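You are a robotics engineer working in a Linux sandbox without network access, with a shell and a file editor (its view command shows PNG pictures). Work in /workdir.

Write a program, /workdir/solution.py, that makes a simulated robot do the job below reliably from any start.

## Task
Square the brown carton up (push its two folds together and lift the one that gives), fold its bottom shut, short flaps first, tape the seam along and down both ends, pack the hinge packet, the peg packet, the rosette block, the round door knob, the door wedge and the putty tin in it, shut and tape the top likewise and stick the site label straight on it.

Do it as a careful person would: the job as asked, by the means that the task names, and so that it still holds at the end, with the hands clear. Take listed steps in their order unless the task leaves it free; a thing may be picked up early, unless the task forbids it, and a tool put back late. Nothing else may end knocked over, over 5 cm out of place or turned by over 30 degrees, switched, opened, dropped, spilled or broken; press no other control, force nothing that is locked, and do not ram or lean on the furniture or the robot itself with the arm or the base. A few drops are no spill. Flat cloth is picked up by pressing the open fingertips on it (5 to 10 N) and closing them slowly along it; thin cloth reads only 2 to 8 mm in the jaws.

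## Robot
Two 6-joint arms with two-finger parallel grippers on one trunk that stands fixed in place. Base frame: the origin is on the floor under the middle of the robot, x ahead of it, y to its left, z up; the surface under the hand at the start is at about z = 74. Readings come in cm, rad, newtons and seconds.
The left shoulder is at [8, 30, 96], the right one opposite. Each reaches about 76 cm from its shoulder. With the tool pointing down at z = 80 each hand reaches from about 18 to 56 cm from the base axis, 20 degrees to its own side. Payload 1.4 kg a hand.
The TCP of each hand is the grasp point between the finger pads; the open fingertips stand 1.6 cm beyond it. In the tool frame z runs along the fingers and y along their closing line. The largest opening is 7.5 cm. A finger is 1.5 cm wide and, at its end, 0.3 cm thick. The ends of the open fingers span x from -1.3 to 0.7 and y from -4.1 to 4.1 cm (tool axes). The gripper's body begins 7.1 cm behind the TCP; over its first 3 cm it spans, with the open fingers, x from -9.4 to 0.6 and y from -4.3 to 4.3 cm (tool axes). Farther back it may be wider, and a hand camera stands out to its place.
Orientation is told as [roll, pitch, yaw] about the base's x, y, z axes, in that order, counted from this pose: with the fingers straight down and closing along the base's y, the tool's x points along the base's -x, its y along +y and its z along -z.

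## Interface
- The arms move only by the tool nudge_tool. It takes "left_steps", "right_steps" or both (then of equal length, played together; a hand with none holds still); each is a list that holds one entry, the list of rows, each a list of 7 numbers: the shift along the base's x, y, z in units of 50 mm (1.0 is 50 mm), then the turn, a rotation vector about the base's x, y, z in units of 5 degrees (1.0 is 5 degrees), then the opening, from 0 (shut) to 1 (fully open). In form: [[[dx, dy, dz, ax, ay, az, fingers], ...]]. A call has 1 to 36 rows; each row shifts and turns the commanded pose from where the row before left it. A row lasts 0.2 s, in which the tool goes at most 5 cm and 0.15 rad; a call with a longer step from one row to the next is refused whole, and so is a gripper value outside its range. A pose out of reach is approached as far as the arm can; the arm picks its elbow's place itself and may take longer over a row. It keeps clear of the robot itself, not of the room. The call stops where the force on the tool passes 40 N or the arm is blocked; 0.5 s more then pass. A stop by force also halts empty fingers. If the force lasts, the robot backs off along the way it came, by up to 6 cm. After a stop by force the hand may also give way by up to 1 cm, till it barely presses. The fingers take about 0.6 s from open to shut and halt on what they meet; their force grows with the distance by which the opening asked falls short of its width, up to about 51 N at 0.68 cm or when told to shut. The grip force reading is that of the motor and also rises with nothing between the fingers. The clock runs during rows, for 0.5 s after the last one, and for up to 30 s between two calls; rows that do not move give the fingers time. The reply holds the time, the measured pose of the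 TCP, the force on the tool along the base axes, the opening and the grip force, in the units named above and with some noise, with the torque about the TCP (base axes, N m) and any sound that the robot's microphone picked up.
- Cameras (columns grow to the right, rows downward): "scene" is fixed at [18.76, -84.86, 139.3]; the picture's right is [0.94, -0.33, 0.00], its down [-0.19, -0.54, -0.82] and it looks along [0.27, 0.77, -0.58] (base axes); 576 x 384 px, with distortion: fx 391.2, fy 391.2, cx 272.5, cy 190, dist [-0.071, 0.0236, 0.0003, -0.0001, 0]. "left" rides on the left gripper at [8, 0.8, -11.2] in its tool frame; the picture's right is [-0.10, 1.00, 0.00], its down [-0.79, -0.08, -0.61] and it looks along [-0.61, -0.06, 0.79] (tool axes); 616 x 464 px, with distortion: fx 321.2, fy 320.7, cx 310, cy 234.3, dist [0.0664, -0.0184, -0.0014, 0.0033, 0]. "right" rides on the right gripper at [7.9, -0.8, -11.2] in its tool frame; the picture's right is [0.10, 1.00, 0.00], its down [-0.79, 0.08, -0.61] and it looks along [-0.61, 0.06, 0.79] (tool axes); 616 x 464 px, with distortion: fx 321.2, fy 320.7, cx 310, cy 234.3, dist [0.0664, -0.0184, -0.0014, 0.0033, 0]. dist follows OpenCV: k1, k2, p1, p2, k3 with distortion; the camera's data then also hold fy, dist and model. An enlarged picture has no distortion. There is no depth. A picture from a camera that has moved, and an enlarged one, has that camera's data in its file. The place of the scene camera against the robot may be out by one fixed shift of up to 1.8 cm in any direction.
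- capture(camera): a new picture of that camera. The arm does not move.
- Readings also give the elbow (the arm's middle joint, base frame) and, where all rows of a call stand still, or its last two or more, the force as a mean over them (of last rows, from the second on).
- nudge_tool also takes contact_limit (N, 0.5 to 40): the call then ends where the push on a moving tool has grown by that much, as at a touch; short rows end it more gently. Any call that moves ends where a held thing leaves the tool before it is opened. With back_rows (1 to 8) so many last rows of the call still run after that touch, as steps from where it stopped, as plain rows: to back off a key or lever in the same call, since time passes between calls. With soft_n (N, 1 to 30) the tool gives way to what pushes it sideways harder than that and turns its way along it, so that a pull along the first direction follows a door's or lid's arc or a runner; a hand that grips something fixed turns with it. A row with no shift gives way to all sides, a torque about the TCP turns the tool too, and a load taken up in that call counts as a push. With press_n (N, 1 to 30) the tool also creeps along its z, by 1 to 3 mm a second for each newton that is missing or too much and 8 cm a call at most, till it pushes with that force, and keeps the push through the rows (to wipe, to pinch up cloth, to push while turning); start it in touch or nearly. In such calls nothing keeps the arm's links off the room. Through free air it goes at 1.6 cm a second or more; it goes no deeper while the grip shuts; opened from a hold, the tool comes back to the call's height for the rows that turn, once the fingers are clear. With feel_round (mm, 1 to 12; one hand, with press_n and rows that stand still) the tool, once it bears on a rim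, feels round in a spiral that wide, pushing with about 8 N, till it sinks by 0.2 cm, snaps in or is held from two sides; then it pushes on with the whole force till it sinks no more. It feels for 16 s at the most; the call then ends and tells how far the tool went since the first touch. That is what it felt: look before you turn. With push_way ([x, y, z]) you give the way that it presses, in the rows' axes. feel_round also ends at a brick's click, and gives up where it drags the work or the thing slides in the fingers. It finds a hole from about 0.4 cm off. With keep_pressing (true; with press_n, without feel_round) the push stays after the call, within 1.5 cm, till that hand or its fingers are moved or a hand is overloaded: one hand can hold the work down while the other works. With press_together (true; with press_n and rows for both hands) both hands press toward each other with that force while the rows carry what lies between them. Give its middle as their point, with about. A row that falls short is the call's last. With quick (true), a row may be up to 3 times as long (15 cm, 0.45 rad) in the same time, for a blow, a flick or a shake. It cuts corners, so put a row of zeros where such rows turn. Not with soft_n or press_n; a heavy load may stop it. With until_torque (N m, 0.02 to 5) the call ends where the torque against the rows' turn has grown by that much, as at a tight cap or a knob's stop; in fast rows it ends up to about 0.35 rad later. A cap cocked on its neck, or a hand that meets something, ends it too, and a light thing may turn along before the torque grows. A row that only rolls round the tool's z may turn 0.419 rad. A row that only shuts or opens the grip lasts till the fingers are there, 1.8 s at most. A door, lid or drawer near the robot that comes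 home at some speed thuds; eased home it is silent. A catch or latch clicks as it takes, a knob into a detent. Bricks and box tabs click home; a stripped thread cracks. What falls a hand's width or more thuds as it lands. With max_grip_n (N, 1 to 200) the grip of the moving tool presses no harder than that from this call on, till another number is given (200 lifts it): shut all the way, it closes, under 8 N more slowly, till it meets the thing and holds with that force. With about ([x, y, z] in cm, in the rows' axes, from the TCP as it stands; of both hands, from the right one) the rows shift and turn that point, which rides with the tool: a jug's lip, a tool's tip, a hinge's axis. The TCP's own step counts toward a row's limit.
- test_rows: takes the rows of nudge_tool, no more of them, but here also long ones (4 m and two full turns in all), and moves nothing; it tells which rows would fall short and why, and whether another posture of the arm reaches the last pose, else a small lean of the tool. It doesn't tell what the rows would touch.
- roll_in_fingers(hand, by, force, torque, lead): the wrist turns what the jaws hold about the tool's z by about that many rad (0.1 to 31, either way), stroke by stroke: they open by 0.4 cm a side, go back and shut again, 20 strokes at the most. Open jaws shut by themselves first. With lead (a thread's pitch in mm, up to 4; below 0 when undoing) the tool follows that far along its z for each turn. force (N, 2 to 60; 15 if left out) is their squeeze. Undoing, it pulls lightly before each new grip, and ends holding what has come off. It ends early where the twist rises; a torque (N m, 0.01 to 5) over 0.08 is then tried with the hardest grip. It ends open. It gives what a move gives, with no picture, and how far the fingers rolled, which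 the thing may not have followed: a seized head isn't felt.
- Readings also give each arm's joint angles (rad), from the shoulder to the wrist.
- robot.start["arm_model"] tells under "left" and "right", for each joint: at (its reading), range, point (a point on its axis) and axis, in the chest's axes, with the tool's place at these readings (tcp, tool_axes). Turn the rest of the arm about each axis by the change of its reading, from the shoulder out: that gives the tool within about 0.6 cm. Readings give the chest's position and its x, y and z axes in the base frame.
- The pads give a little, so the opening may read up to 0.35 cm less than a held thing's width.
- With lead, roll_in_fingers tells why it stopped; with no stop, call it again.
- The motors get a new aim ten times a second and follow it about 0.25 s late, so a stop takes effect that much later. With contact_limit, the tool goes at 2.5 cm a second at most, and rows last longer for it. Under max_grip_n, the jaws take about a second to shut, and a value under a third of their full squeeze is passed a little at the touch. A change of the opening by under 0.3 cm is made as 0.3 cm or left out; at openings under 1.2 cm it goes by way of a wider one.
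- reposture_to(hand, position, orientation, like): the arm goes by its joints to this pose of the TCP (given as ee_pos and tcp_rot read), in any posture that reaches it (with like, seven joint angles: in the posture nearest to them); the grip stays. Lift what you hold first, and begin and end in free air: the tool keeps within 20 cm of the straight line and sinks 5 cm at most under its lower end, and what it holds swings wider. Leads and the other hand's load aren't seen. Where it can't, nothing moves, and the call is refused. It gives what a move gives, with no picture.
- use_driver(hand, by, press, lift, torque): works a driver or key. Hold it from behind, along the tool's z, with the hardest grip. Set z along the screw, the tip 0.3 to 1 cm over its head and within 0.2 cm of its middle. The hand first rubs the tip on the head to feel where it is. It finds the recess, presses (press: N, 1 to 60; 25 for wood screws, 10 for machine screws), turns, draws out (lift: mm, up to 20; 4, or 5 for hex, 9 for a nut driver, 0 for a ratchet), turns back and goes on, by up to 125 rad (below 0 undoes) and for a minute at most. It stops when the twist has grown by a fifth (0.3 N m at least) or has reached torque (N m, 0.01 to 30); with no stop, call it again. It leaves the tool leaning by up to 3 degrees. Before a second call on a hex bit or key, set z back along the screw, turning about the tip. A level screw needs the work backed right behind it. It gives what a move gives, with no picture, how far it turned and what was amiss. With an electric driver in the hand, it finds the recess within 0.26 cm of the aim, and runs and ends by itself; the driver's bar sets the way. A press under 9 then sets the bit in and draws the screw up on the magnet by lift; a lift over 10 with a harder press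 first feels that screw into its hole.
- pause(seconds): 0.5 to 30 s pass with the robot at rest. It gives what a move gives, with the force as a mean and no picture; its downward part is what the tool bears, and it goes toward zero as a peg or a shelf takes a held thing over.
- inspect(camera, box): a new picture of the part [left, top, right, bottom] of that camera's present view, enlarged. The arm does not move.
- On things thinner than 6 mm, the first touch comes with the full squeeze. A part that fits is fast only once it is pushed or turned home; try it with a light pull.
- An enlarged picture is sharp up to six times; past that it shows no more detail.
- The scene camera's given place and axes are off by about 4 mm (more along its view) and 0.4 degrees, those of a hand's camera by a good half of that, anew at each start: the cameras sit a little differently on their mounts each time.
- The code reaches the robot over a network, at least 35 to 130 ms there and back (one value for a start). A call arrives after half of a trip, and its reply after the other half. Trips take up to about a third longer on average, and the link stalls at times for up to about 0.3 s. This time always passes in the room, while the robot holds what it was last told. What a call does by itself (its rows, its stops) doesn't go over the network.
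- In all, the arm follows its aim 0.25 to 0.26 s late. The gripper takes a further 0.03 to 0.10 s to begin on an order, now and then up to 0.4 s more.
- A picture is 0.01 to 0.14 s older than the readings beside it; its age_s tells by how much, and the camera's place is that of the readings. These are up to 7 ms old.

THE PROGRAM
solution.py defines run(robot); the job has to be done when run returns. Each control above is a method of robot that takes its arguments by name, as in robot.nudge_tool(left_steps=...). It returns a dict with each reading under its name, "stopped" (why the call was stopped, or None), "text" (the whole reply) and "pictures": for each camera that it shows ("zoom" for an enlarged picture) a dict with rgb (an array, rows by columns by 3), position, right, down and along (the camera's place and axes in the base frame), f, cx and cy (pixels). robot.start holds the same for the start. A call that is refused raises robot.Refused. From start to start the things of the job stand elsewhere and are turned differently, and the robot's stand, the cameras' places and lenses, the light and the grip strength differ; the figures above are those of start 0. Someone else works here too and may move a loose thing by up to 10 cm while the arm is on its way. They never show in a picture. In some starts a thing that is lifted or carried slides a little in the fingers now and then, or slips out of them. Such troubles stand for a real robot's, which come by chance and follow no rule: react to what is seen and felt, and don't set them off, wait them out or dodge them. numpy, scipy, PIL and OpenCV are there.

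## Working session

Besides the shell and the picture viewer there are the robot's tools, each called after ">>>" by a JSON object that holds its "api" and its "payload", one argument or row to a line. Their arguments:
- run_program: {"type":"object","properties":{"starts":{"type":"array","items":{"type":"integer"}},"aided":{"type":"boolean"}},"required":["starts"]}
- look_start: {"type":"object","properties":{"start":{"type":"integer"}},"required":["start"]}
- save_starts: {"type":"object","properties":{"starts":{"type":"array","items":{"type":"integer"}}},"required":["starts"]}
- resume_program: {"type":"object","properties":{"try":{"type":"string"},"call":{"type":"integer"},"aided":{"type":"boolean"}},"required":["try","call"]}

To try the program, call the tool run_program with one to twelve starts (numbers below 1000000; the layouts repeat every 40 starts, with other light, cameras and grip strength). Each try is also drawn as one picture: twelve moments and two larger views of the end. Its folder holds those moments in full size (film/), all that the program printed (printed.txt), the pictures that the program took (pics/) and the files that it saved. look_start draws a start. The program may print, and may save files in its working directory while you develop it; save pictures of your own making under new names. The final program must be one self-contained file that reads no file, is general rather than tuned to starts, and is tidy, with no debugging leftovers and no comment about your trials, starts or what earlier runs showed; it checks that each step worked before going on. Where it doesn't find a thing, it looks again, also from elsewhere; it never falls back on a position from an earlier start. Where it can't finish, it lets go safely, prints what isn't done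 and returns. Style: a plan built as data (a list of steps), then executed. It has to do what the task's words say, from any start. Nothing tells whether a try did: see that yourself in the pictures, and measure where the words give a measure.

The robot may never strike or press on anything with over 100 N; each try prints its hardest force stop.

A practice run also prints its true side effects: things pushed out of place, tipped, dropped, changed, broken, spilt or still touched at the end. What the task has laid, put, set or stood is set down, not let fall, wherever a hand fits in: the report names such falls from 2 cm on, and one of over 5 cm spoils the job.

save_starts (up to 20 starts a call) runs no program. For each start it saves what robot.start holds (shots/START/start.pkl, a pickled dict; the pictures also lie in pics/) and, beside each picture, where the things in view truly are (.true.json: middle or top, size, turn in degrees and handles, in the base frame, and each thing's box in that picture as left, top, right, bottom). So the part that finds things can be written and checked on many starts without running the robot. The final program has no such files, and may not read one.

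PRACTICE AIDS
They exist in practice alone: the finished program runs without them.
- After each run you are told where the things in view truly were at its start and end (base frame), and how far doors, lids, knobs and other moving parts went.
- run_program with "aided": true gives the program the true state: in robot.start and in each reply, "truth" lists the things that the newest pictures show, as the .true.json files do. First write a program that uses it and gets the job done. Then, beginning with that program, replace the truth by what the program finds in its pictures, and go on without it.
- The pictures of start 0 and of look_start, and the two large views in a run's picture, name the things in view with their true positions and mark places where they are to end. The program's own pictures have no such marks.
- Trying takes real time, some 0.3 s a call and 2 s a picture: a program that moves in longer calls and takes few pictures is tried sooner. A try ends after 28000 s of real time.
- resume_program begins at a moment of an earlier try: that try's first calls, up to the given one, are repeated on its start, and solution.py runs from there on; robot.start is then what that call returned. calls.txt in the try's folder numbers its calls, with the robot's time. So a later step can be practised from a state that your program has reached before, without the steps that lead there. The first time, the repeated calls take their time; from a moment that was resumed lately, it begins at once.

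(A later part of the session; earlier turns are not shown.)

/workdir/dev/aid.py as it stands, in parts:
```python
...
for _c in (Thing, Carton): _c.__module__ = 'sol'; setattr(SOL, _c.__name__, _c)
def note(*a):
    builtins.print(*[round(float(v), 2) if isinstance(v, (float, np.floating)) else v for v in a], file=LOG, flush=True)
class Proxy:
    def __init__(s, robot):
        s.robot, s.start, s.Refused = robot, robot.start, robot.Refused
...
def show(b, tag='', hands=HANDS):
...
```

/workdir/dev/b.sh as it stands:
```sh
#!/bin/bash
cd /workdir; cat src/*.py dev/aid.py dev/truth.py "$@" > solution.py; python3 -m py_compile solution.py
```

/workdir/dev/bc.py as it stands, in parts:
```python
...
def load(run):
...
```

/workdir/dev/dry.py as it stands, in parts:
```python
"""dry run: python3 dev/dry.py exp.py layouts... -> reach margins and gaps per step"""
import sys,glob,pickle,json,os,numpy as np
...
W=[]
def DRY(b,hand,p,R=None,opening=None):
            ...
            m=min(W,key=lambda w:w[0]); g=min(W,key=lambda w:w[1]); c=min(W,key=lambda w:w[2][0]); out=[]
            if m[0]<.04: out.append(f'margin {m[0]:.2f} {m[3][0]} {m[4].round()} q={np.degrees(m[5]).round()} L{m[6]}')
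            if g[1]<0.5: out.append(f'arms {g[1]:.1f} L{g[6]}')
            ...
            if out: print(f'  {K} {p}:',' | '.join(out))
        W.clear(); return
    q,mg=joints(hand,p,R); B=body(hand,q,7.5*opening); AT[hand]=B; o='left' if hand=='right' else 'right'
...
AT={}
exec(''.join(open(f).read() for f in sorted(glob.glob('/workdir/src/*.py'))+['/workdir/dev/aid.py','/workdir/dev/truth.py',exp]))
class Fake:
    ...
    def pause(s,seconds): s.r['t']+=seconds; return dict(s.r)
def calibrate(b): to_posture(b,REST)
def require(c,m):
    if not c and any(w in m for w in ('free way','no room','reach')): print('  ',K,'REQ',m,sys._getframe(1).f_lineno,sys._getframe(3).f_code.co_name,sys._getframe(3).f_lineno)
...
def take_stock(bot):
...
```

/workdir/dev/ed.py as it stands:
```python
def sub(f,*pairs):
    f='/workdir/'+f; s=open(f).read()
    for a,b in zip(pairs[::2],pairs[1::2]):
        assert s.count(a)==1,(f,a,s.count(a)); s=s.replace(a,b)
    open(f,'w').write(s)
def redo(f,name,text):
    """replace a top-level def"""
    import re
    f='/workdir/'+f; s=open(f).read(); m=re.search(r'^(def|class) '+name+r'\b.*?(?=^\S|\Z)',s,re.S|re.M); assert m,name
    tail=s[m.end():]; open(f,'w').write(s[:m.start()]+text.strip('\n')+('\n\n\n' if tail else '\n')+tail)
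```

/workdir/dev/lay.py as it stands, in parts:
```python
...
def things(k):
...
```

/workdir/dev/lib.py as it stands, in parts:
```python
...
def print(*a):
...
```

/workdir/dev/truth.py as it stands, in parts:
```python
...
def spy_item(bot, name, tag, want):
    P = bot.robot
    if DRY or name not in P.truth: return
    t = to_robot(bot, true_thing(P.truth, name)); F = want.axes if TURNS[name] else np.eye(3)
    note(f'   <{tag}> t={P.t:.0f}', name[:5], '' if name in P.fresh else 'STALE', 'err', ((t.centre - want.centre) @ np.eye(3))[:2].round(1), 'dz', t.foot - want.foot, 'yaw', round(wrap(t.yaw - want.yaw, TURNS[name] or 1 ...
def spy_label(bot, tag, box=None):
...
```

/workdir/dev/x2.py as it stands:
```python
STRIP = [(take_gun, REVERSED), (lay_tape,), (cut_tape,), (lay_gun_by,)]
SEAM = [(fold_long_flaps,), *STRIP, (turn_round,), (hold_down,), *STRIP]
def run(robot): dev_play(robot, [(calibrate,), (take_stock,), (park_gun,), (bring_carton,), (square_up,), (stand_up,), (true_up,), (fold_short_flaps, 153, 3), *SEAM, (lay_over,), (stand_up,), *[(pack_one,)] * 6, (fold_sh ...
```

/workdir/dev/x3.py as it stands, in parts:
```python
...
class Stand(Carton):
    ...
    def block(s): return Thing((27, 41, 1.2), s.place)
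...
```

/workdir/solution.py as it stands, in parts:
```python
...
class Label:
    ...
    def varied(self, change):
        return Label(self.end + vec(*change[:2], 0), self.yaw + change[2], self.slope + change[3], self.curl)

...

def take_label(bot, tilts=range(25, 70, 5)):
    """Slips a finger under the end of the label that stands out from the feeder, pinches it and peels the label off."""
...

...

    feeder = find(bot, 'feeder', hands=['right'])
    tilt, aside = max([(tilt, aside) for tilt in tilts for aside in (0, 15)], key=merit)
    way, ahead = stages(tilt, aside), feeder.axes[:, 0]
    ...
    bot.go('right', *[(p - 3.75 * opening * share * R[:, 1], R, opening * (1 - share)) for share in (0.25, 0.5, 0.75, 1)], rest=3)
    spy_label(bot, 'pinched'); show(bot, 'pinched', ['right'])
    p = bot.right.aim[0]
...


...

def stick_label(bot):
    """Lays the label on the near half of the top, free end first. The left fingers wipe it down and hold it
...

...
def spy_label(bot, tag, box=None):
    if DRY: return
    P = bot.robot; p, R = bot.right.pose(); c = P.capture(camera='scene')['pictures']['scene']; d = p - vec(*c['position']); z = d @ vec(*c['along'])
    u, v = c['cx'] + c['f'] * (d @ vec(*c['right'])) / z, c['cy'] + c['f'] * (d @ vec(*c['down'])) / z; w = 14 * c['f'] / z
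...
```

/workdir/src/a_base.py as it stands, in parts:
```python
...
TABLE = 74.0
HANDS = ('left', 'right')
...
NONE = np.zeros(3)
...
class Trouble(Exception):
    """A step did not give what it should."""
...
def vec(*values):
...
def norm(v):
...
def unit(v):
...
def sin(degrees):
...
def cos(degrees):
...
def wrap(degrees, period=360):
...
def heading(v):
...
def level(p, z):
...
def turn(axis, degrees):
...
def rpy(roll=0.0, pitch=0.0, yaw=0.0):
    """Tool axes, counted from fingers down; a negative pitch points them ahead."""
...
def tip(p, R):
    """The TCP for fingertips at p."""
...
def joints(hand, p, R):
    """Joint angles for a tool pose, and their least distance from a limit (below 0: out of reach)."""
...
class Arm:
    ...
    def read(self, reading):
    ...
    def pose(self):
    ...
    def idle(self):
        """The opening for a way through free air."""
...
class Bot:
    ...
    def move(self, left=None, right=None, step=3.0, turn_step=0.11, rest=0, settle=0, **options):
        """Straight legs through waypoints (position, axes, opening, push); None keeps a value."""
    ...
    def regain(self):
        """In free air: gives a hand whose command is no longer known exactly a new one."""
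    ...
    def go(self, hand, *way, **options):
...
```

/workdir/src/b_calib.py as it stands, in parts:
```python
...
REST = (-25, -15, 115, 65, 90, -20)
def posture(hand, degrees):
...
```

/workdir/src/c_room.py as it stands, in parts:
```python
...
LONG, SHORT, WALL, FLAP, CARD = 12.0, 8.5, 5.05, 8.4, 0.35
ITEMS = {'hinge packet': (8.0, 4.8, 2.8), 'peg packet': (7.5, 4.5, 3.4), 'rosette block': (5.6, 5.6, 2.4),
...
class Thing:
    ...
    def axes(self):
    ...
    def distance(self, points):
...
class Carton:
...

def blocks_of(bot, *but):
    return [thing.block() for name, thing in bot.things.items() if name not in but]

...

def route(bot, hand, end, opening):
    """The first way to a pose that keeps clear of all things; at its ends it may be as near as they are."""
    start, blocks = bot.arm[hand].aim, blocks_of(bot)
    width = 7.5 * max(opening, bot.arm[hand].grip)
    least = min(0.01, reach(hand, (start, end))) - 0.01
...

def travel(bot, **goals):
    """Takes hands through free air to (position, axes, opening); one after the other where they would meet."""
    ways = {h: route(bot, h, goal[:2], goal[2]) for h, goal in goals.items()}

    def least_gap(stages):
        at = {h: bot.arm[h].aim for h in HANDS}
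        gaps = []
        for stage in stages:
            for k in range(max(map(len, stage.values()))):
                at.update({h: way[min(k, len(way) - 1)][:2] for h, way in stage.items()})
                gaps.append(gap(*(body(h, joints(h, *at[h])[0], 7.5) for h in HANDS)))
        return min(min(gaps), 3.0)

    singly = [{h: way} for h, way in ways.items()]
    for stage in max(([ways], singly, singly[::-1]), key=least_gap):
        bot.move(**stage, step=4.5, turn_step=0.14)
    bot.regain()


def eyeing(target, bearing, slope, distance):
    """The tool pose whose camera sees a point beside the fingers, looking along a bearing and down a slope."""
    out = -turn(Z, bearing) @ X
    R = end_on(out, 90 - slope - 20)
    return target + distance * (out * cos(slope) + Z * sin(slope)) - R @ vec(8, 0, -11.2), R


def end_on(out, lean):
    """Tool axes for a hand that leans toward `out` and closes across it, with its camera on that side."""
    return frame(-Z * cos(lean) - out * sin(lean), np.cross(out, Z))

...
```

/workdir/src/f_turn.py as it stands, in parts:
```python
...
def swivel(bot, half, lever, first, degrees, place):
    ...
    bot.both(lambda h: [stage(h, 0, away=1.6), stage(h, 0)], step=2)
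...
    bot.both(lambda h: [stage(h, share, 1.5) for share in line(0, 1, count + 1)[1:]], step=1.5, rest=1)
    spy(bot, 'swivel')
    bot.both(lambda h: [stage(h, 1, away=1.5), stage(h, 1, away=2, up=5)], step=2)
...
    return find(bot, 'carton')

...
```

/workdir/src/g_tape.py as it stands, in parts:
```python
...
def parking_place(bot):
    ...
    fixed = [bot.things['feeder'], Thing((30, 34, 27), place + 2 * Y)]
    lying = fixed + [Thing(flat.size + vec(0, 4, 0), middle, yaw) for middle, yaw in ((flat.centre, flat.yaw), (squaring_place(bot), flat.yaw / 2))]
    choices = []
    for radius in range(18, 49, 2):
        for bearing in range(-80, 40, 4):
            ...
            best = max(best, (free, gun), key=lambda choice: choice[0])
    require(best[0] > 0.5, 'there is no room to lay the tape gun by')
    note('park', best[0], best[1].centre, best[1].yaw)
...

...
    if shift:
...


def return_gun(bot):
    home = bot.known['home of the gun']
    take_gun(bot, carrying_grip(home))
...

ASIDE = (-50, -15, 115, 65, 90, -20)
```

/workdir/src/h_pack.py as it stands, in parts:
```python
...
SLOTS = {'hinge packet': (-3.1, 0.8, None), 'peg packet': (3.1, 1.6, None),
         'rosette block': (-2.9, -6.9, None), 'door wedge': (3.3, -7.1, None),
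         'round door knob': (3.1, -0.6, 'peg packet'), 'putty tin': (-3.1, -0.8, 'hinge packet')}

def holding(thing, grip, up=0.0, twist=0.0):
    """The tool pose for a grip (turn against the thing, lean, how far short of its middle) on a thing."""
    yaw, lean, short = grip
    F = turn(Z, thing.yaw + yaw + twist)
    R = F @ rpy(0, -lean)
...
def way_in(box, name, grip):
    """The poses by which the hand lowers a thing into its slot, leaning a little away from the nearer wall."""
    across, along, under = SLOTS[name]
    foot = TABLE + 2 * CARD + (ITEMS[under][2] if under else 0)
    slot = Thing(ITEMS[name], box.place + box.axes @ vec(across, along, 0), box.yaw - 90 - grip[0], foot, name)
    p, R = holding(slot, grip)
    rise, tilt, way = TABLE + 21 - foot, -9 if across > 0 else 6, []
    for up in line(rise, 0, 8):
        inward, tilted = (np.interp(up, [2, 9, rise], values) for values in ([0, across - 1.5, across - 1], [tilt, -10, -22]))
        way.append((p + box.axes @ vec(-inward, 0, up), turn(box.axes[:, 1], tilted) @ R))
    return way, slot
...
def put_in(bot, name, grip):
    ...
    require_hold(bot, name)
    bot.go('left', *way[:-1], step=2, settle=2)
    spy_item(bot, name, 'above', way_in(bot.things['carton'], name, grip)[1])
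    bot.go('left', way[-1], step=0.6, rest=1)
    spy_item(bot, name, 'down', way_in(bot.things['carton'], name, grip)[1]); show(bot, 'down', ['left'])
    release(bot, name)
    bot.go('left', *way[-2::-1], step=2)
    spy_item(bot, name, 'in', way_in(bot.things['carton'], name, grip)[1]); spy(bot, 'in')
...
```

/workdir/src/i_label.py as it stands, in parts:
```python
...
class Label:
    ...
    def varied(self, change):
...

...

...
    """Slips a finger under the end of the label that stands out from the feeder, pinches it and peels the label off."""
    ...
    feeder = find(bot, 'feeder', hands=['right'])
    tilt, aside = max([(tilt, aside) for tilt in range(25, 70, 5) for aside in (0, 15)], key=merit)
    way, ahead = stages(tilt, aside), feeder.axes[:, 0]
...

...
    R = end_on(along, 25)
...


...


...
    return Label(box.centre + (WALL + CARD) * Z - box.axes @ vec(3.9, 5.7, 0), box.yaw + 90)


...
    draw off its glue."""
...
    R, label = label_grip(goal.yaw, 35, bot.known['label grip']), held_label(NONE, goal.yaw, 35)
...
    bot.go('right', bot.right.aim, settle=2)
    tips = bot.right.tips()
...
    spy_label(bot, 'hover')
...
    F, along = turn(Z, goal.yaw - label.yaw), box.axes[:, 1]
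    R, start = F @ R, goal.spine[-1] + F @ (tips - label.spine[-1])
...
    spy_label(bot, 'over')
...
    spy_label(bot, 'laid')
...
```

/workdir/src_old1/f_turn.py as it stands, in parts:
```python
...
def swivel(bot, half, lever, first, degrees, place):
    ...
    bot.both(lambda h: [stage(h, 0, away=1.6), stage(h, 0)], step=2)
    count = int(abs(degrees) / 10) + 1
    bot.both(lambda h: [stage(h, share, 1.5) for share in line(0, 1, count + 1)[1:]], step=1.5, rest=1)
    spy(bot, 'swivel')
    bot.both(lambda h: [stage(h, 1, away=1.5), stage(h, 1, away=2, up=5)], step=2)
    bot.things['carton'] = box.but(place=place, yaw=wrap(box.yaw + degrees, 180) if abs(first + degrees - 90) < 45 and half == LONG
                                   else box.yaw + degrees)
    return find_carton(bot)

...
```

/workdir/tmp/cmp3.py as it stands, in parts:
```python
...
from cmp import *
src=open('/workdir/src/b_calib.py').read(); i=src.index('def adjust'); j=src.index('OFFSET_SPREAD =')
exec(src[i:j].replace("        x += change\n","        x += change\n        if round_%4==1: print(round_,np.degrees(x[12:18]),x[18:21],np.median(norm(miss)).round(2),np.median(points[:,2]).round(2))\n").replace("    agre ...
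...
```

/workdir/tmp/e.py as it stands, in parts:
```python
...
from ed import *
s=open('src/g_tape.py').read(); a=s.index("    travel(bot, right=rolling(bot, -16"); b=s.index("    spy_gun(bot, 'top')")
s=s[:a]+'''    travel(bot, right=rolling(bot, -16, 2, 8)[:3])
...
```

```bash
cd /workdir && python3 - <<'E'
import sys; sys.path.insert(0,'dev')
from ed import *
s=open('src/i_label.py').read()
a=s.index("def stick_label")
s=s[:a]+'''def over_label(label, distance, opening, up, push=0.0):
    """The waypoint with the left fingertips over a flat label, so far from its right end."""
    along = turn(Z, label.yaw) @ X
    R = end_on(along, 25)
    return tip(label.end + distance * along + up * Z, R), R, opening / 7.5, -push * Z


def dab(bot, label, distances, opening):
    """Presses the label down spot by spot: fingertips do not slide on it."""
    travel(bot, left=over_label(label, distances[0], opening, 3)[:3])
    bot.go('left', *[over_label(label, distance, opening, up, push) for distance in distances
                     for up, push in ((1.4, 0), (0, 0), (0, 10), (0, 10), (0, 0), (1.4, 0))], step=1.4)


def label_place(box):
    return Label(box.centre + (WALL + CARD) * Z - box.axes @ vec(3.9, 5.7, 0), box.yaw + 90)


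def lay_label(bot):
    """Lays the label on the near half of the top, free end first. The left fingers hold it while the right ones
    draw off its glue."""
    goal = label_place(find(bot, 'carton', hands=['left']))
    R, label = label_grip(goal.yaw, 35, bot.known['label grip']), held_label(NONE, goal.yaw, 35)
    travel(bot, right=(tip(goal.spine[-1] - label.spine[-1] + 2.8 * Z, R), R, 0))
    bot.go('right', bot.right.aim, settle=2)
    tips = bot.right.tips()
    label, box = sight_label(bot, held_label(tips, goal.yaw, 35), [1, 0.3, 5, 4, 10])
    spy_label(bot, 'hover')
    goal = label_place(box)
    F, along = turn(Z, goal.yaw - label.yaw), box.axes[:, 1]
    R, start = F @ R, goal.spine[-1] + F @ (tips - label.spine[-1])
    bot.go('right', (tip(start + 1.8 * Z, R), R), settle=2)
    spy_label(bot, 'over')
    foot = level(start, goal.end[2]) + (goal.spine[-1] - start) @ along * along
    angles = line(np.degrees(np.arcsin(unit(start - foot)[2])), 4, 6)
    way = [foot + norm(start - foot) * (sin(angle) * Z - cos(angle) * along) for angle in angles]
    bot.go('right', *[(tip(p, R),) for p in way], step=0.5, rest=1)
    spy_label(bot, 'laid')
    dab(bot, goal, (10.2, 8.5, 6.8, 5), 5.5)
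    bot.go('left', over_label(goal, 5, 5.5, 0), over_label(goal, 5, 5.5, 0, 12), step=1)
    bot.go('right', lower_tip(way[-1], R, 1.4), rest=3)
    bot.go('right', lower_tip(way[-1] - 5 * along, R, 1.4), step=0.5)
    spy_label(bot, 'drawn')
    bot.right.held, bot.known['label'] = np.zeros((0, 4)), goal
    bot.move([over_label(goal, 5, 5.5, 0), over_label(goal, 5, 5.5, 3)], [lower_tip(way[-1] - 9 * along + 6 * Z, R, 1.4)], step=1.5)


def press_label(bot):
    """Presses the whole label down, then looks whether it lies flat and straight on the top."""
    label, _ = sight_label(bot, bot.known['label'], [1.5, 1.5, 5])
    dab(bot, label, (10.7, 3.5, 2.1, 0.7), 5.5)
    dab(bot, label, line(0.7, 10.7, 7), 1.8)
    spy_label(bot, 'done')
    label, box = sight_label(bot, label, [1, 1, 4])
    require(abs(wrap(label.yaw - box.yaw - 90)) < 6, 'the label is not straight')
    require(box.block().distance(label.shape()[1][:, 0]).max() < 0.3, 'the label is not wholly on the carton')
'''
s=s.replace("""        return Label(self.end + vec(*change[:2], 0), self.yaw + change[2], self.slope + change[3], self.curl)""",
"""        end = self.end + vec(*change[:2], 0) + change[4] / 10 * unit(self.spine[1] - self.end)
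        return Label(end, self.yaw + change[2], self.slope + change[3], self.curl)""")
s=s.replace("; show(bot, 'pinched', ['right'])","").replace("def take_label(bot, tilts=range(25, 70, 5)):","def take_label(bot):").replace("for tilt in tilts for","for tilt in range(25, 70, 5) for")
open('src/i_label.py','w').write(s)
sub('dev/truth.py',"""    P = bot.robot; p, R = bot.right.pose(); c = P.capture""","""    P = bot.robot
    if not P.truth: return
    p, R = bot.right.pose(); c = P.capture""")
sub('src/g_tape.py',"def return_gun(bot):\n",'''def make_room_for_gun(bot):
    """Slides the carton to the left as far as the gun and the hand that holds it need."""
    home, box = bot.known['home of the gun'], find(bot, 'carton')
    hand = body('right', joints('right', *hold_of(home, carrying_grip(home)))[0], 5.5)
    spheres = np.vstack([hand, moved(GUN, home.centre, home.axes)])
    shift = next(y for y in range(30) if room(spheres, [box.but(place=box.place + y * Y).block()]) > 3.5)
    if shift:
        swivel(bot, LONG, 0, box.yaw + 90, 0, box.place + (shift + 1) * Y)


def return_gun(bot):
''')
sub('src/f_turn.py',"    count = int(abs(degrees) / 10) + 1\n","    count = int(abs(degrees) / 10) + 4\n",
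"""    bot.things['carton'] = box.but(place=place, yaw=wrap(box.yaw + degrees, 180) if abs(first + degrees - 90) < 45 and half == LONG
                                   else box.yaw + degrees)
""","""    bot.things['carton'] = box.but(place=place, yaw=wrap(box.yaw + degrees + 45, 180) - 45)
""")
s=open('dev/dry.py').read()
s=s.replace("def refit(*a): return True","""def refit(b,*a): b.known['last views']=[]; return True
def sight_roller(b): pass
def sight_label(b,e,s): return e,b.things['carton']
def taped(*a): return 1
def roller_at(b):
    box,(p,R)=b.things['carton'],b.right.aim; r=(p+R@b.right.point-box.centre)@box.axes-(WALL+CARD)*Z; b.heard='rip'
    return r+3*Y*(0<r[2]<2 and r[1]<-13)""")
open('dev/dry.py','w').write(s)
sub('dev/x2.py',"(return_gun,)])","(take_label,), (lay_label,), (press_label,), (make_room_for_gun,), (return_gun,)])")
E
(python3 dev/dry.py dev/x2.py 0 1 2 3 4 5 6 7 8 9 > tmp/d1.txt 2>&1 & python3 dev/dry.py dev/x2.py 11 12 13 14 15 16 17 18 > tmp/d2.txt 2>&1; wait); cat tmp/d1.txt tmp/d2.txt | cut -c1-190 | sort -k2,2 -s | uniq | awk '{c[$2]++; if (c[$2]<=9) print}' | head -110
```

```text
  File "<string>", line 2093, in dev_play
  File "<string>", line 1888, in pack_one
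  File "<string>", line 2093, in dev_play
  File "<string>", line 1888, in pack_one
t 1060
t 503
TypeError: Value after * must be an iterable, not NoneType
  2 bring_carton: hinge packet 0.2 l [52. 32. 76.] Lshove_right:16
  7 bring_carton: arms -0.4 Ltravel:15<approach | platform -0.5 l [23. 10. 81.] Ltravel:15<approach
  11 bring_carton: rosette block 0.6 l [53. 34. 76.] Lshove_right:16
  16 bring_carton: arms -1.1 Ltravel:15<approach | hinge packet 0.5 l [37. 26. 76.] Lshove_right:16
  18 bring_carton: arms -0.4 Ltravel:15<approach | peg packet 0.5 l [42. 32. 76.] Lshove_right:16
  4 calibrate: margin 0.03 l [ 21.  50. 104.] q=[-46.   1.  90.  86.  91. -45.] Lto_posture:1
  16 calibrate: margin 0.02 r [ 32.  -5. 101.] q=[40. 27. 64. 86. 89. 40.] Lto_posture:1
  1 fold_long_flaps: margin 0.01 l [42.  9. 96.] q=[  8.  47.  70.  87.  11. -63.] Lfold_long_flaps:32
  7 fold_long_flaps: margin -0.06 l [36. 12. 96.] q=[  5.  37.  90.  91.  13. -77.] Lfold_long_flaps:32
FAILED in pack_one Traceback (most recent call last):
  3 lay_gun_by: margin 0.02 r [ 51. -46.  92.] q=[-25.  54.  39.  87.  90.  85.] Ltravel:15<lay_gun
  0 pack_one: margin 0.02 l [ 36.  28. 104.] q=[ 3. 12. 76. 86. 90.  4.] Ltravel:15<approach
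  0 pack_one: margin 0.01 l [59. 25. 85.] q=[  4.  72.  19.  81.  71. -68.] Ltravel:15<approach
  0 pack_one: margin 0.02 l [47. 30. 98.] q=[ -2.  31.  64.  87. 100. 101.] Ltravel:15<approach
  0 pack_one: margin 0.02 l [63. 36. 85.] q=[ -7.  72.  21.  64.  79. -24.] Ltravel:15<approach
  1 pack_one: margin 0.00 l [ 44.  30. 104.] q=[ 0. 28. 55. 87. 92. 12.] Ltravel:15<approach
  1 pack_one: margin 0.03 l [59. 26. 95.] q=[ -4.  61.  23.  84.  52. -70.] Ltravel:15<approach
  1 pack_one: margin 0.04 l [65. 40. 88.] q=[-13.  68.  24.  59.  70. -32.] Ltravel:15<approach
  1 pack_one: margin 0.01 l [47. 50. 95.] q=[-27.  46.  47.  87. 100.  89.] Ltravel:15<approach
  2 pack_one: margin 0.01 l [52. 36. 95.] q=[-13.  47.  46.  87.  90.  93.] Ltravel:15<approach
  9 park_gun: margin 0.03 r [ 42. -49.  83.] q=[ -36.   45.   79.   71.   58. -116.] Llay_gun:9
  13 park_gun: feeder 0.1 r [ 40. -40.  77.] Ltake_gun:10
  13 return_gun: feeder 0.4 r [ 40. -40.  77.] Llay_gun:8
  2 square_up: arms 0.5 Lsquare_up:22
  9 square_up: arms 0.5 Lsquare_up:24
  17 square_up: platform 0.2 l [28.  3. 78.] Lsquare_up:26
  0 stand_up: margin 0.02 l [29.  5. 91.] q=[ 56.   7. 174. -78.  94. -73.] Ltravel:15<stand_up
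  3 stand_up: margin 0.02 l [31. 14. 91.] q=[ 17. -24. 173. -31.  47. -84.] Ltravel:15<stand_up
  4 stand_up: margin -0.02 l [29. 10. 91.] q=[ 42. -23. 176. -43.  78. -69.] Ltravel:15<stand_up
  5 stand_up: margin -0.03 l [32. 17. 91.] q=[ 13. -30. 176. -30.  52. -81.] Ltravel:15<stand_up
  6 stand_up: margin -0.03 l [29. 10. 91.] q=[ 43. -24. 176. -42.  80. -68.] Ltravel:15<stand_up
  7 stand_up: margin -0.07 l [29. 19. 91.] q=[  5. -47. 179. -12.  45. -86.] Ltravel:15<stand_up
  9 stand_up: margin 0.03 l [36. 16. 91.] q=[ 13.  -4. 173. -60.  52. -83.] Ltravel:15<stand_up
  11 stand_up: margin 0.03 l [33. 11. 91.] q=[ 31.  -9. 173. -55.  67. -76.] Ltravel:15<stand_up
  12 stand_up: arms -1.2 Ltravel:15<stand_up
  7 take_label: margin 0.02 r [ 30. -30.  82.] q=[-36.   4. 174. -34.  50.  60.] Ltake_label:19
  0 turn_round: margin -0.45 l [ 49. -15.  92.] q=[46. 70. 14. 61. 90.  1.] Lswivel:16 | arms -7.4 Lswivel:16
  0 turn_round: margin 0.01 l [ 49. -15.  84.] q=[46. 76. 18. 50. 90.  1.] Lswivel:16 | arms -6.4 Lswivel:14
  1 turn_round: margin -1.26 l [ 55. -15.  92.] q=[43. 71. 14. 60. 90.  1.] Lswivel:16 | arms -7.5 Lswivel:16
  1 turn_round: margin -0.84 l [ 55. -15.  84.] q=[43. 79. 14. 52. 90.  1.] Lswivel:16 | arms -6.3 Lswivel:16
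  2 turn_round: margin -1.12 l [ 54. -15.  92.] q=[43. 71. 14. 60. 90.  1.] Lswivel:16 | arms -7.9 Lswivel:16
  2 turn_round: margin -0.69 l [ 54. -15.  84.] q=[43. 79. 14. 52. 90.  1.] Lswivel:16 | arms -6.5 Lswivel:16
  3 turn_round: margin -0.45 l [ 49. -15.  92.] q=[46. 70. 14. 61. 90.  1.] Lswivel:16 | arms -7.4 Lswivel:16
  3 turn_round: margin 0.01 l [ 49. -15.  84.] q=[46. 76. 18. 50. 90.  1.] Lswivel:16 | arms -6.4 Lswivel:14
  4 turn_round: margin -0.45 l [ 49. -15.  92.] q=[46. 70. 14. 61. 90.  1.] Lswivel:16 | arms -7.4 Lswivel:16
```

```bash
cd /workdir && python3 - <<'E'
import sys; sys.path.insert(0,'dev')
from ed import *
sub('src/f_turn.py',"wrap(box.yaw + degrees + 45, 180) - 45","wrap(box.yaw + degrees - 45, 180) + 45")
sub('dev/dry.py',"m[0]<.04","m[0]<-.005","('free way','no room','reach')","('free way','no room','reach','drag')")
E
cat > dev/d.sh <<'E'
#!/bin/bash
cd /workdir; (python3 dev/dry.py dev/x2.py ${1:-0 1 2 3 4 5 6 7 8} > tmp/d1.txt 2>&1 & python3 dev/dry.py dev/x2.py ${2:-9 11 12 13 14 15 16 17 18} > tmp/d2.txt 2>&1; wait); cat tmp/d1.txt tmp/d2.txt | grep -E "^ +[0-9]+ |FAILED|Error" | cut -c1-170 | uniq | sort -k2,2 -s | awk '{c[$2]++; if (c[$2]<=8) print}' | head -${N:-70}
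E
chmod +x dev/d.sh; time dev/d.sh
```

```text
   9 REQ drag 1887 run 2194
   14 REQ drag 1887 run 2194
TypeError: Value after * must be an iterable, not NoneType
TypeError: Value after * must be an iterable, not NoneType
  2 bring_carton: hinge packet 0.2 l [52. 32. 76.] Lshove_right:16
  7 bring_carton: arms -0.4 Ltravel:15<approach | platform -0.5 l [23. 10. 81.] Ltravel:15<approach
  11 bring_carton: rosette block 0.6 l [53. 34. 76.] Lshove_right:16
  16 bring_carton: arms -1.1 Ltravel:15<approach | hinge packet 0.5 l [37. 26. 76.] Lshove_right:16
  18 bring_carton: arms -0.4 Ltravel:15<approach | peg packet 0.5 l [42. 32. 76.] Lshove_right:16
  7 fold_long_flaps: margin -0.06 l [36. 12. 96.] q=[  5.  37.  90.  91.  13. -77.] Lfold_long_flaps:32
FAILED in pack_one Traceback (most recent call last):
FAILED in pack_one Traceback (most recent call last):
  5 pack_one: round door knob 0.6 l [51. 47. 76.] Ltake:10
  12 pack_one: platform 0.7 l [28. 28. 76.] Ltake:10
  13 park_gun: feeder 0.1 r [ 40. -40.  77.] Ltake_gun:10
  13 return_gun: feeder 0.4 r [ 40. -40.  77.] Llay_gun:8
  2 square_up: arms 0.5 Lsquare_up:22
  9 square_up: arms 0.5 Lsquare_up:24
  17 square_up: platform 0.2 l [28.  3. 78.] Lsquare_up:26
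  4 stand_up: margin -0.02 l [29. 10. 91.] q=[ 42. -23. 176. -43.  78. -69.] Ltravel:15<stand_up
  5 stand_up: margin -0.03 l [32. 17. 91.] q=[ 13. -30. 176. -30.  52. -81.] Ltravel:15<stand_up
  6 stand_up: margin -0.03 l [29. 10. 91.] q=[ 43. -24. 176. -42.  80. -68.] Ltravel:15<stand_up
  7 stand_up: margin -0.07 l [29. 19. 91.] q=[  5. -47. 179. -12.  45. -86.] Ltravel:15<stand_up
  12 stand_up: arms -1.2 Ltravel:15<stand_up
  15 stand_up: arms -1.7 Ltravel:15<stand_up
  16 stand_up: arms -1.5 Ltravel:15<stand_up
  18 stand_up: margin -0.04 l [29. 11. 91.] q=[ 38. -27. 177. -40.  74. -70.] Ltravel:15<stand_up
real	2m32.587s
user	4m54.231s
sys	0m0.209s
```

```bash
cd /workdir && python3 - <<'E'
import json,glob,numpy as np
for k in range(20):
    T={}
    for f in glob.glob(f'shots/{k}/pics/*.true.json'):
        for t in json.load(open(f))['things']: T[t['name']]=t
    c=T['brown carton']; y=np.radians(c['yaw']+90); R=np.array([[np.cos(y),np.sin(y)],[-np.sin(y),np.cos(y)]])
    print(k,'carton',c['centre'][:2],round(c['yaw']+90),' '.join(f"{n[:3]} {np.round(T[n]['centre'][:2]).astype(int)}".replace('[ ','[') for n in ('hinge packet','peg packet','rosette block','round door knob','door wedge','putty tin','blue tape gun') if n in T))
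E
```

```text
0 carton [43.5, 4.0] 0 hin [35 28] peg [33 41] ros [63 12] rou [47 30] doo [59 23] put [63 36]
1 carton [51.4, 7.5] 8 hin [56 35] peg [42 29] ros [59 26] rou [71 28] doo [66 39] put [47 50]
2 carton [53.5, 19.0] 0 hin [52 36] peg [42 55] ros [42 46] rou [62 38] doo [55 55] put [72 49]
3 carton [43.7, 10.9] -9 hin [35 33] peg [36 46] ros [62  5] rou [48 40] doo [51 47] put [63 42]
4 carton [43.5, 9.0] 0 hin [33 27] peg [55 46] ros [44 45] rou [63 40] doo [31 43] put [62 13] blu [46 -30]
5 carton [46.5, 27.8] 4 hin [51 57] peg [31 48] ros [37 61] rou [40 47] doo [51 47] put [67 41] blu [47 -12]
6 carton [43.7, 15.5] 6 hin [47 36] peg [65 51] ros [65 15] rou [45 48] doo [57 31] put [58 41]
7 carton [38.5, 24.0] 0 hin [50 41] peg [27 50] ros [57 30] rou [58 55] doo [28 62] put [37 44] blu [41 -15]
8 carton [41.5, 6.6] 23 hin [42 50] peg [66 44] ros [70 20] rou [40 28] doo [56 24] put [53 36]
9 carton [49.5, 22.0] 2 hin [41 40] peg [73 47] ros [54 51] rou [45 58] doo [65 39] put [65 56]
10 carton [38.5, 14.4] 7 hin [37 34] peg [59 38] ros [46 42] rou [62 16] doo [63  2] put [36 45]
11 carton [51.2, 20.5] -10 hin [40 39] peg [44 54] ros [53 38] rou [52 48] doo [67 42] put [67 52]
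12 carton [38.2, 7.2] 18 hin [27 28] peg [39 39] ros [38 26] rou [55 44] doo [54 22] put [49 34]
13 carton [44.3, 0.5] -4 hin [38 24] peg [32 36] ros [62 35] rou [48 24] doo [44 34] put [59 23]
14 carton [53.4, 9.0] 7 hin [31  4] peg [53 50] ros [32 38] rou [34 28] doo [43 31] put [36 46] blu [46 -28]
15 carton [40.6, 14.6] 21 hin [33 40] peg [43 54] ros [45 43] rou [55 43] doo [52 34] put [56 55]
16 carton [42.0, 12.6] 21 hin [37 31] peg [55 46] ros [43 53] rou [57 37] doo [43 40] put [68 38]
17 carton [36.7, 9.1] 27 hin [36 28] peg [29 40] ros [37 47] rou [62 18] doo [56 28] put [57 39] blu [49 -28]
18 carton [42.5, 18.2] 3 hin [48 48] peg [40 37] ros [46 60] rou [64 56] doo [33 52] put [62 32]
19 carton [41.4, 22.9] 16 hin [37 41] peg [38 52] ros [51 45] rou [60 46] doo [73 44] put [48 60] blu [44 -18]
```

```bash
cd /workdir && python3 - <<'E'
import sys; sys.path.insert(0,'dev')
from ed import *
sub('src/c_room.py',"def blocks_of(bot, *but):",'''class Limb:
    """The other arm, as something to keep clear of."""

    def __init__(self, arm):
        self.spheres = np.vstack([body(arm.hand, joints(arm.hand, *arm.aim)[0], 7.5 * arm.grip), moved(arm.held, *arm.aim)])

    def distance(self, points):
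        return (cdist(points, self.spheres[:, :3]) - self.spheres[:, 3]).min(1)


def blocks_of(bot, *but):''',
"def route(bot, hand, end, opening):","def route(bot, hand, end, opening, blocks):",
"    start, blocks = bot.arm[hand].aim, blocks_of(bot)\n","    start = bot.arm[hand].aim\n")
redo('src/c_room.py','travel','''
def travel(bot, **goals):
    """Takes hands through free air to (position, axes, opening); one after the other where they would meet."""
    def least_gap(stages):
        at = {h: bot.arm[h].aim for h in HANDS}
        gaps = []
        for stage in stages:
            for k in range(max(map(len, stage.values()))):
                at.update({h: way[min(k, len(way) - 1)][:2] for h, way in stage.items()})
                gaps.append(gap(*(body(h, joints(h, *at[h])[0], 7.5) for h in HANDS)))
        return min(min(gaps), 3.0)

    for arm in [bot.arm[h] for h in HANDS if h not in goals and not norm(bot.arm[h].push) and not len(bot.arm[h].held)]:
        if any(room(body(h, joints(h, *goal[:2])[0], 7.5), [Limb(arm)]) < 2 for h, goal in goals.items()):
            goals[arm.hand] = *posture(arm.hand, ASIDE), 1
    blocks = blocks_of(bot) + [Limb(bot.arm[h]) for h in HANDS if h not in goals]
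    ways = {h: route(bot, h, goal[:2], goal[2], blocks) for h, goal in goals.items()}
    singly = [{h: way} for h, way in ways.items()]
    stages = max(([ways], singly, singly[::-1]), key=least_gap)
    if len(goals) == 2 and least_gap(stages) < 1:
        for h in stages[0]:
            goals[h] = *goals[h][:2], goals[h][2]
        travel(bot, right=(*posture('right', ASIDE), bot.right.idle()))
        travel(bot, left=goals['left'])
        return travel(bot, right=goals['right'])
    for stage in stages:
        bot.move(**stage, step=4.5, turn_step=0.14)
    bot.regain()
''')
sub('src/c_room.py',"""    if len(goals) == 2 and least_gap(stages) < 1:
        for h in stages[0]:
            goals[h] = *goals[h][:2], goals[h][2]
        travel(bot, right=(*posture('right', ASIDE), bot.right.idle()))
        travel(bot, left=goals['left'])
        return travel(bot, right=goals['right'])
    for stage in stages:
        bot.move(**stage, step=4.5, turn_step=0.14)
""","""    if len(goals) == 2 and least_gap(stages) < 1:
        for hand, other, goal in (('right', bot.left, (*posture('right', ASIDE), goals['right'][2])),
                                  ('left', bot.right, goals['left']), ('right', bot.left, goals['right'])):
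            bot.go(hand, *route(bot, hand, goal[:2], goal[2], blocks + [Limb(other)]), step=4.5, turn_step=0.14)
    else:
        for stage in stages:
            bot.move(**stage, step=4.5, turn_step=0.14)
""")
sub('src/g_tape.py',"\n\nASIDE = (-50, -15, 115, 65, 90, -20)\n","")
s=open('src/b_calib.py').read(); import re
m=re.search(r'^REST = .*\n',s,re.M); print(m[0]); open('src/b_calib.py','w').write(s[:m.end()]+"ASIDE = (-50, -15, 115, 65, 90, -20)\n"+s[m.end():])
sub('src/h_pack.py',"""'rosette block': (-2.9, -6.9, None), 'door wedge': (3.3, -7.1, None),""","""'rosette block': (-2.9, -7.5, None), 'door wedge': (3.3, -7.9, None),""",
"""    rise, tilt, way = TABLE + 21 - foot, -9 if across > 0 else 6, []
    for up in line(rise, 0, 8):
""","""    rise, tilt, way = TABLE + 21 - foot, -9 if across > 0 else 6, []
    spare = max(0, 1.6 - along - LONG + slot.size[0] / 2)
    for up in (*line(rise, 2.8, 7), *[0.4] * bool(spare), 0):
""","vec(-inward, 0, up)","vec(-inward, spare * bool(up), up)",
"""leaning a little away from the nearer wall.""","""leaning a little away from the nearer wall.

    A slot at the end wall is reached by sliding the thing up to it.
    """,
"""    bot.go('left', *way[:-1], step=2, settle=2)""","""    bot.go('left', *way[:7], step=2, settle=2)""","bot.go('left', way[-1], step=0.6, rest=1)","bot.go('left', *way[7:], step=0.6, rest=1)",
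"bot.go('left', *way[-2::-1], step=2)","bot.go('left', (way[-1][0] + 2.5 * Z,), *way[5::-1], step=2)")
redo('src/h_pack.py','pack_one','''
def any_grip(bot, thing):
    """A grip and a twist against it with which the thing can be taken at all, if there is one."""
    return next(((grip, twist) for twist in (0, 15, -15, 25, -25) for grip in grips(thing) if free_grip(bot, thing, grip, twist)), None)


def drag(bot, name):
    """Draws a thing that is too far off for a grip toward the arm, with two fingertips pressed on its top."""
    def plan():
        thing, blocks = bot.things[name], blocks_of(bot, name)
        bearing = heading(thing.centre - vec(6, 30, 0))
        top = thing.centre + 0.6 * turn(Z, bearing) @ X - 1.4 * thing.axes[:, 0] * (name == 'door wedge')
        top[2] = TABLE + min(thing.size[2], 2.2) + 0.8 * (thing.size[2] > 3)
        R = first_in_reach('left', [rpy(0, -lean, bearing) for lean in range(20, 75, 5)], lambda R: [(tip(top + up * Z, R), R) for up in (0, 5)])
        shift = max((-10 * turn(Z, bearing + aside) @ X for aside in (0, 20, -20, 40, -40, 60, -60)),
                    key=lambda shift: min(6.5, room(balls(thing.centre + line(0.3 * shift, shift, 6), 0), blocks)))
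        return dict(left=(tip(top + 5 * Z, R), R, 1)), tip(top, R), shift

    _, p, shift = approach(bot, name, plan)
    bot.known['target'] = name
    bot.go('left', (p + 2 * Z, None, 0.25), settle=1)
    bot.go('left', (p,), (p, None, None, -4 * Z), (p + shift,), step=0.8, rest=1)
    bot.go('left', (None, None, None, NONE), (p + shift + 5 * Z,), step=1.5)
    bot.things[name] = bot.things[name].varied([*shift[:2], 0])
    find(bot, name, hands=['left'])


def bring_nearer(bot, things):
    """Makes one of the things easier to take: sets it by, or drags the nearest one where none can be gripped."""
    for thing in things:
        grip = any_grip(bot, thing)
        if grip:
            return set_by(bot, thing.name, *grip)
    drag(bot, things[0].name)


def clear_work_place(bot):
    """Sets by what lies where the carton is to be made up."""
    for name in [*ITEMS] * 2:
        if work_room(bot).distance(bot.things[name].centre) < 0:
            bring_nearer(bot, [bot.things[name]])


def pack_one(bot):
    """Packs the nearest thing whose turn it is. Where none can be taken as it lies, one is first brought nearer."""
    for _ in range(8):
        waiting = [bot.things[name] for name in ITEMS if name in bot.things]
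        due = [thing for thing in waiting if not any(name in bot.things for name in AFTER.get(thing.name, ()))]
        due.sort(key=lambda thing: norm(thing.centre - vec(6, 30, TABLE)))
        for thing in due:
            for grip in packing_grips(bot.things['carton'], thing):
                if free_grip(bot, thing, grip):
                    return put_in(bot, thing.name, grip)
        bring_nearer(bot, due)
    raise Trouble('the things cannot be brought within reach')
''')
sub('src/h_pack.py',"\n\n\ndef holding(","""
BOTTOM_LAYER = [name for name, slot in SLOTS.items() if not slot[2]]
AFTER = {'peg packet': ['door wedge'], 'round door knob': BOTTOM_LAYER, 'putty tin': BOTTOM_LAYER}


def holding(""")
sub('dev/x2.py',"(park_gun,), ","(park_gun,), (clear_work_place,), ")
E
dev/d.sh
```

```text
REST = (-25, -15, 115, 65, 90, -20)

  2 bring_carton: hinge packet 0.2 l [52. 32. 76.] Lshove_right:16
  7 bring_carton: platform -0.5 l [23. 10. 81.] Ltravel:24<approach
  11 bring_carton: rosette block 0.6 l [53. 34. 76.] Lshove_right:16
  16 bring_carton: hinge packet 0.5 l [37. 26. 76.] Lshove_right:16
  18 bring_carton: peg packet 0.5 l [42. 32. 76.] Lshove_right:16
  7 fold_long_flaps: margin -0.06 l [36. 12. 96.] q=[  5.  37.  90.  91.  13. -77.] Lfold_long_flaps:32
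  12 pack_one: platform 0.7 l [28. 28. 76.] Ltake:10
  13 park_gun: feeder 0.1 r [ 40. -40.  77.] Ltake_gun:10
  13 return_gun: feeder 0.4 r [ 40. -40.  77.] Llay_gun:8
  2 square_up: arms 0.5 Lsquare_up:22
  9 square_up: arms 0.5 Lsquare_up:24
  14 square_up: gun -2.2 r [ 54. -20.  77.] Lsquare_up:15
  17 square_up: platform 0.2 l [28.  3. 78.] Lsquare_up:26
  4 stand_up: margin -0.02 l [29. 10. 91.] q=[ 42. -23. 176. -43.  78. -69.] Ltravel:24<stand_up
  5 stand_up: margin -0.03 l [32. 17. 91.] q=[ 13. -30. 176. -30.  52. -81.] Ltravel:24<stand_up
  6 stand_up: margin -0.03 l [29. 10. 91.] q=[ 43. -24. 176. -42.  80. -68.] Ltravel:24<stand_up
  7 stand_up: margin -0.07 l [29. 19. 91.] q=[  5. -47. 179. -12.  45. -86.] Ltravel:24<stand_up
  18 stand_up: margin -0.04 l [29. 11. 91.] q=[ 38. -27. 177. -40.  74. -70.] Ltravel:24<stand_up
```

```bash
cd /workdir && python3 - <<'E'
import sys; sys.path.insert(0,'dev')
from ed import *
sub('dev/dry.py',"        W.clear(); return","        W.clear(); b.known['target']=None; return")
sub('src/g_tape.py',"""(squaring_place(bot), flat.yaw / 2))]
""","""(squaring_place(bot), flat.yaw / 2))]
    lying += [Thing((16, 12, 8), squaring_place(bot) - turn(Z, yaw) @ vec(3, 24, 0), yaw) for yaw in (flat.yaw, flat.yaw / 2)]
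""")
sub('dev/dry.py',"def calibrate(b)","_n=note\ndef note(*a):\n    if a[0]=='park': print(' ',K,'park',*a[1:])\ndef calibrate(b)")
sub('dev/d.sh',"<=8","<=18")
E
dev/d.sh | grep -v "bring_carton\|stand_up: margin"
```

```text
ValueError: The truth value of an array with more than one element is ambiguous. Use a.any() or a.all()
ValueError: The truth value of an array with more than one element is ambiguous. Use a.any() or a.all()
ValueError: The truth value of an array with more than one element is ambiguous. Use a.any() or a.all()
ValueError: The truth value of an array with more than one element is ambiguous. Use a.any() or a.all()
ValueError: The truth value of an array with more than one element is ambiguous. Use a.any() or a.all()
ValueError: The truth value of an array with more than one element is ambiguous. Use a.any() or a.all()
ValueError: The truth value of an array with more than one element is ambiguous. Use a.any() or a.all()
ValueError: The truth value of an array with more than one element is ambiguous. Use a.any() or a.all()
ValueError: The truth value of an array with more than one element is ambiguous. Use a.any() or a.all()
ValueError: The truth value of an array with more than one element is ambiguous. Use a.any() or a.all()
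ValueError: The truth value of an array with more than one element is ambiguous. Use a.any() or a.all()
ValueError: The truth value of an array with more than one element is ambiguous. Use a.any() or a.all()
ValueError: The truth value of an array with more than one element is ambiguous. Use a.any() or a.all()
ValueError: The truth value of an array with more than one element is ambiguous. Use a.any() or a.all()
ValueError: The truth value of an array with more than one element is ambiguous. Use a.any() or a.all()
ValueError: The truth value of an array with more than one element is ambiguous. Use a.any() or a.all()
ValueError: The truth value of an array with more than one element is ambiguous. Use a.any() or a.all()
ValueError: The truth value of an array with more than one element is ambiguous. Use a.any() or a.all()
  7 fold_long_flaps: margin -0.06 l [36. 12. 96.] q=[  5.  37.  90.  91.  13. -77.] Lfold_long_flaps:32
FAILED in lay_tape Traceback (most recent call last):
FAILED in lay_tape Traceback (most recent call last):
FAILED in lay_tape Traceback (most recent call last):
FAILED in lay_tape Traceback (most recent call last):
FAILED in lay_tape Traceback (most recent call last):
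FAILED in lay_tape Traceback (most recent call last):
FAILED in lay_tape Traceback (most recent call last):
FAILED in lay_tape Traceback (most recent call last):
FAILED in lay_tape Traceback (most recent call last):
FAILED in lay_tape Traceback (most recent call last):
FAILED in lay_tape Traceback (most recent call last):
FAILED in lay_tape Traceback (most recent call last):
FAILED in lay_tape Traceback (most recent call last):
FAILED in lay_tape Traceback (most recent call last):
FAILED in lay_tape Traceback (most recent call last):
FAILED in lay_tape Traceback (most recent call last):
FAILED in lay_tape Traceback (most recent call last):
FAILED in lay_tape Traceback (most recent call last):
  0 park 1.2070188734030936 [ 27.46 -43.37  76.9 ] 42
  1 park 1.710090178655824 [ 37.99 -36.    76.9 ] -70
  2 park 3.005164365102914 [ 37.44 -50.41  76.9 ] 26
  3 park 5.0 [ 49.69 -52.89  76.9 ] 34
  4 park 1.6523403410098858 [ 23.73 -54.7   76.9 ] 12
  5 park 3.562789628217015 [ 28.94 -47.99  76.9 ] 38
  6 park 2.0456698556888857 [ 30.19 -40.91  76.9 ] 40
  7 park 4.8484255491016315 [ 53.49 -43.31  76.9 ] 46
  8 park 1.536269153242189 [ 31.89 -39.96  76.9 ] 34
  9 park 4.188485378545847 [ 41.86 -41.6   76.9 ] 72
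  11 park 3.469717148243396 [ 53.49 -43.31  76.9 ] 46
  12 park 4.365950597391587 [ 29.73 -40.    76.9 ] -88
  13 park 1.881660004690099 [ 28.22 -40.85  76.9 ] -82
  14 park 3.988835275149391 [ 47.04 -55.05  76.9 ] 40
  15 park 4.435966413015507 [ 28.   -53.72  76.9 ] 20
  16 park 2.5065658711889847 [ 32.1  -56.18  76.9 ] 34
  17 park 3.1619795230602508 [ 51.14 -42.44  76.9 ] 66
  18 park 5.0 [ 29.16 -51.53  76.9 ] 14
  13 park_gun: feeder 0.1 r [ 40. -40.  77.] Ltake_gun:10
  2 square_up: arms 0.5 Lsquare_up:22
  9 square_up: arms 0.5 Lsquare_up:24
  17 square_up: platform 0.2 l [28.  3. 78.] Lsquare_up:26
  8 take_gun: platform 0.0 r [ 27. -45.  80.] Ltake_gun:9
```

```bash
cd /workdir && python3 - <<'E'
import sys; sys.path.insert(0,'dev')
from ed import *
sub('dev/dry.py',"if a[0]=='park': print(' ',K,'park',*a[1:])","pass")
sub('src/g_tape.py',"require(best[0] > 0.5,","require(best[0] > -1,")
E
dev/d.sh | grep -v "bring_carton\|stand_up: margin"; dev/b.sh dev/x2.py
```

```text
  7 fold_long_flaps: margin -0.06 l [36. 12. 96.] q=[  5.  37.  90.  91.  13. -77.] Lfold_long_flaps:32
  8 lay_gun_by: platform 0.4 r [ 27. -45.  77.] Llay_gun:8
  8 lay_gun_by: platform 0.4 r [ 27. -45.  77.] Llay_gun:8
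  8 lay_gun_by: platform 0.4 r [ 27. -45.  77.] Llay_gun:8
  8 lay_gun_by: platform 0.4 r [ 27. -45.  77.] Llay_gun:8
  12 pack_one: platform 0.7 l [28. 28. 76.] Ltake:10
  13 park_gun: feeder 0.1 r [ 40. -40.  77.] Ltake_gun:10
  13 return_gun: feeder 0.4 r [ 40. -40.  77.] Llay_gun:8
  2 square_up: arms 0.5 Lsquare_up:22
  9 square_up: arms 0.5 Lsquare_up:24
  17 square_up: platform 0.2 l [28.  3. 78.] Lsquare_up:26
  8 take_gun: platform 0.0 r [ 27. -45.  80.] Ltake_gun:9
  8 take_gun: platform 0.0 r [ 27. -45.  80.] Ltake_gun:9
  8 take_gun: platform 0.0 r [ 27. -45.  80.] Ltake_gun:9
  8 take_gun: platform 0.0 r [ 27. -45.  80.] Ltake_gun:9
  1 take_label: gun 0.3 r [ 44. -46.  82.] Ltake_label:19
  4 take_label: gun 0.3 r [ 37. -45.  82.] Ltake_label:21
```

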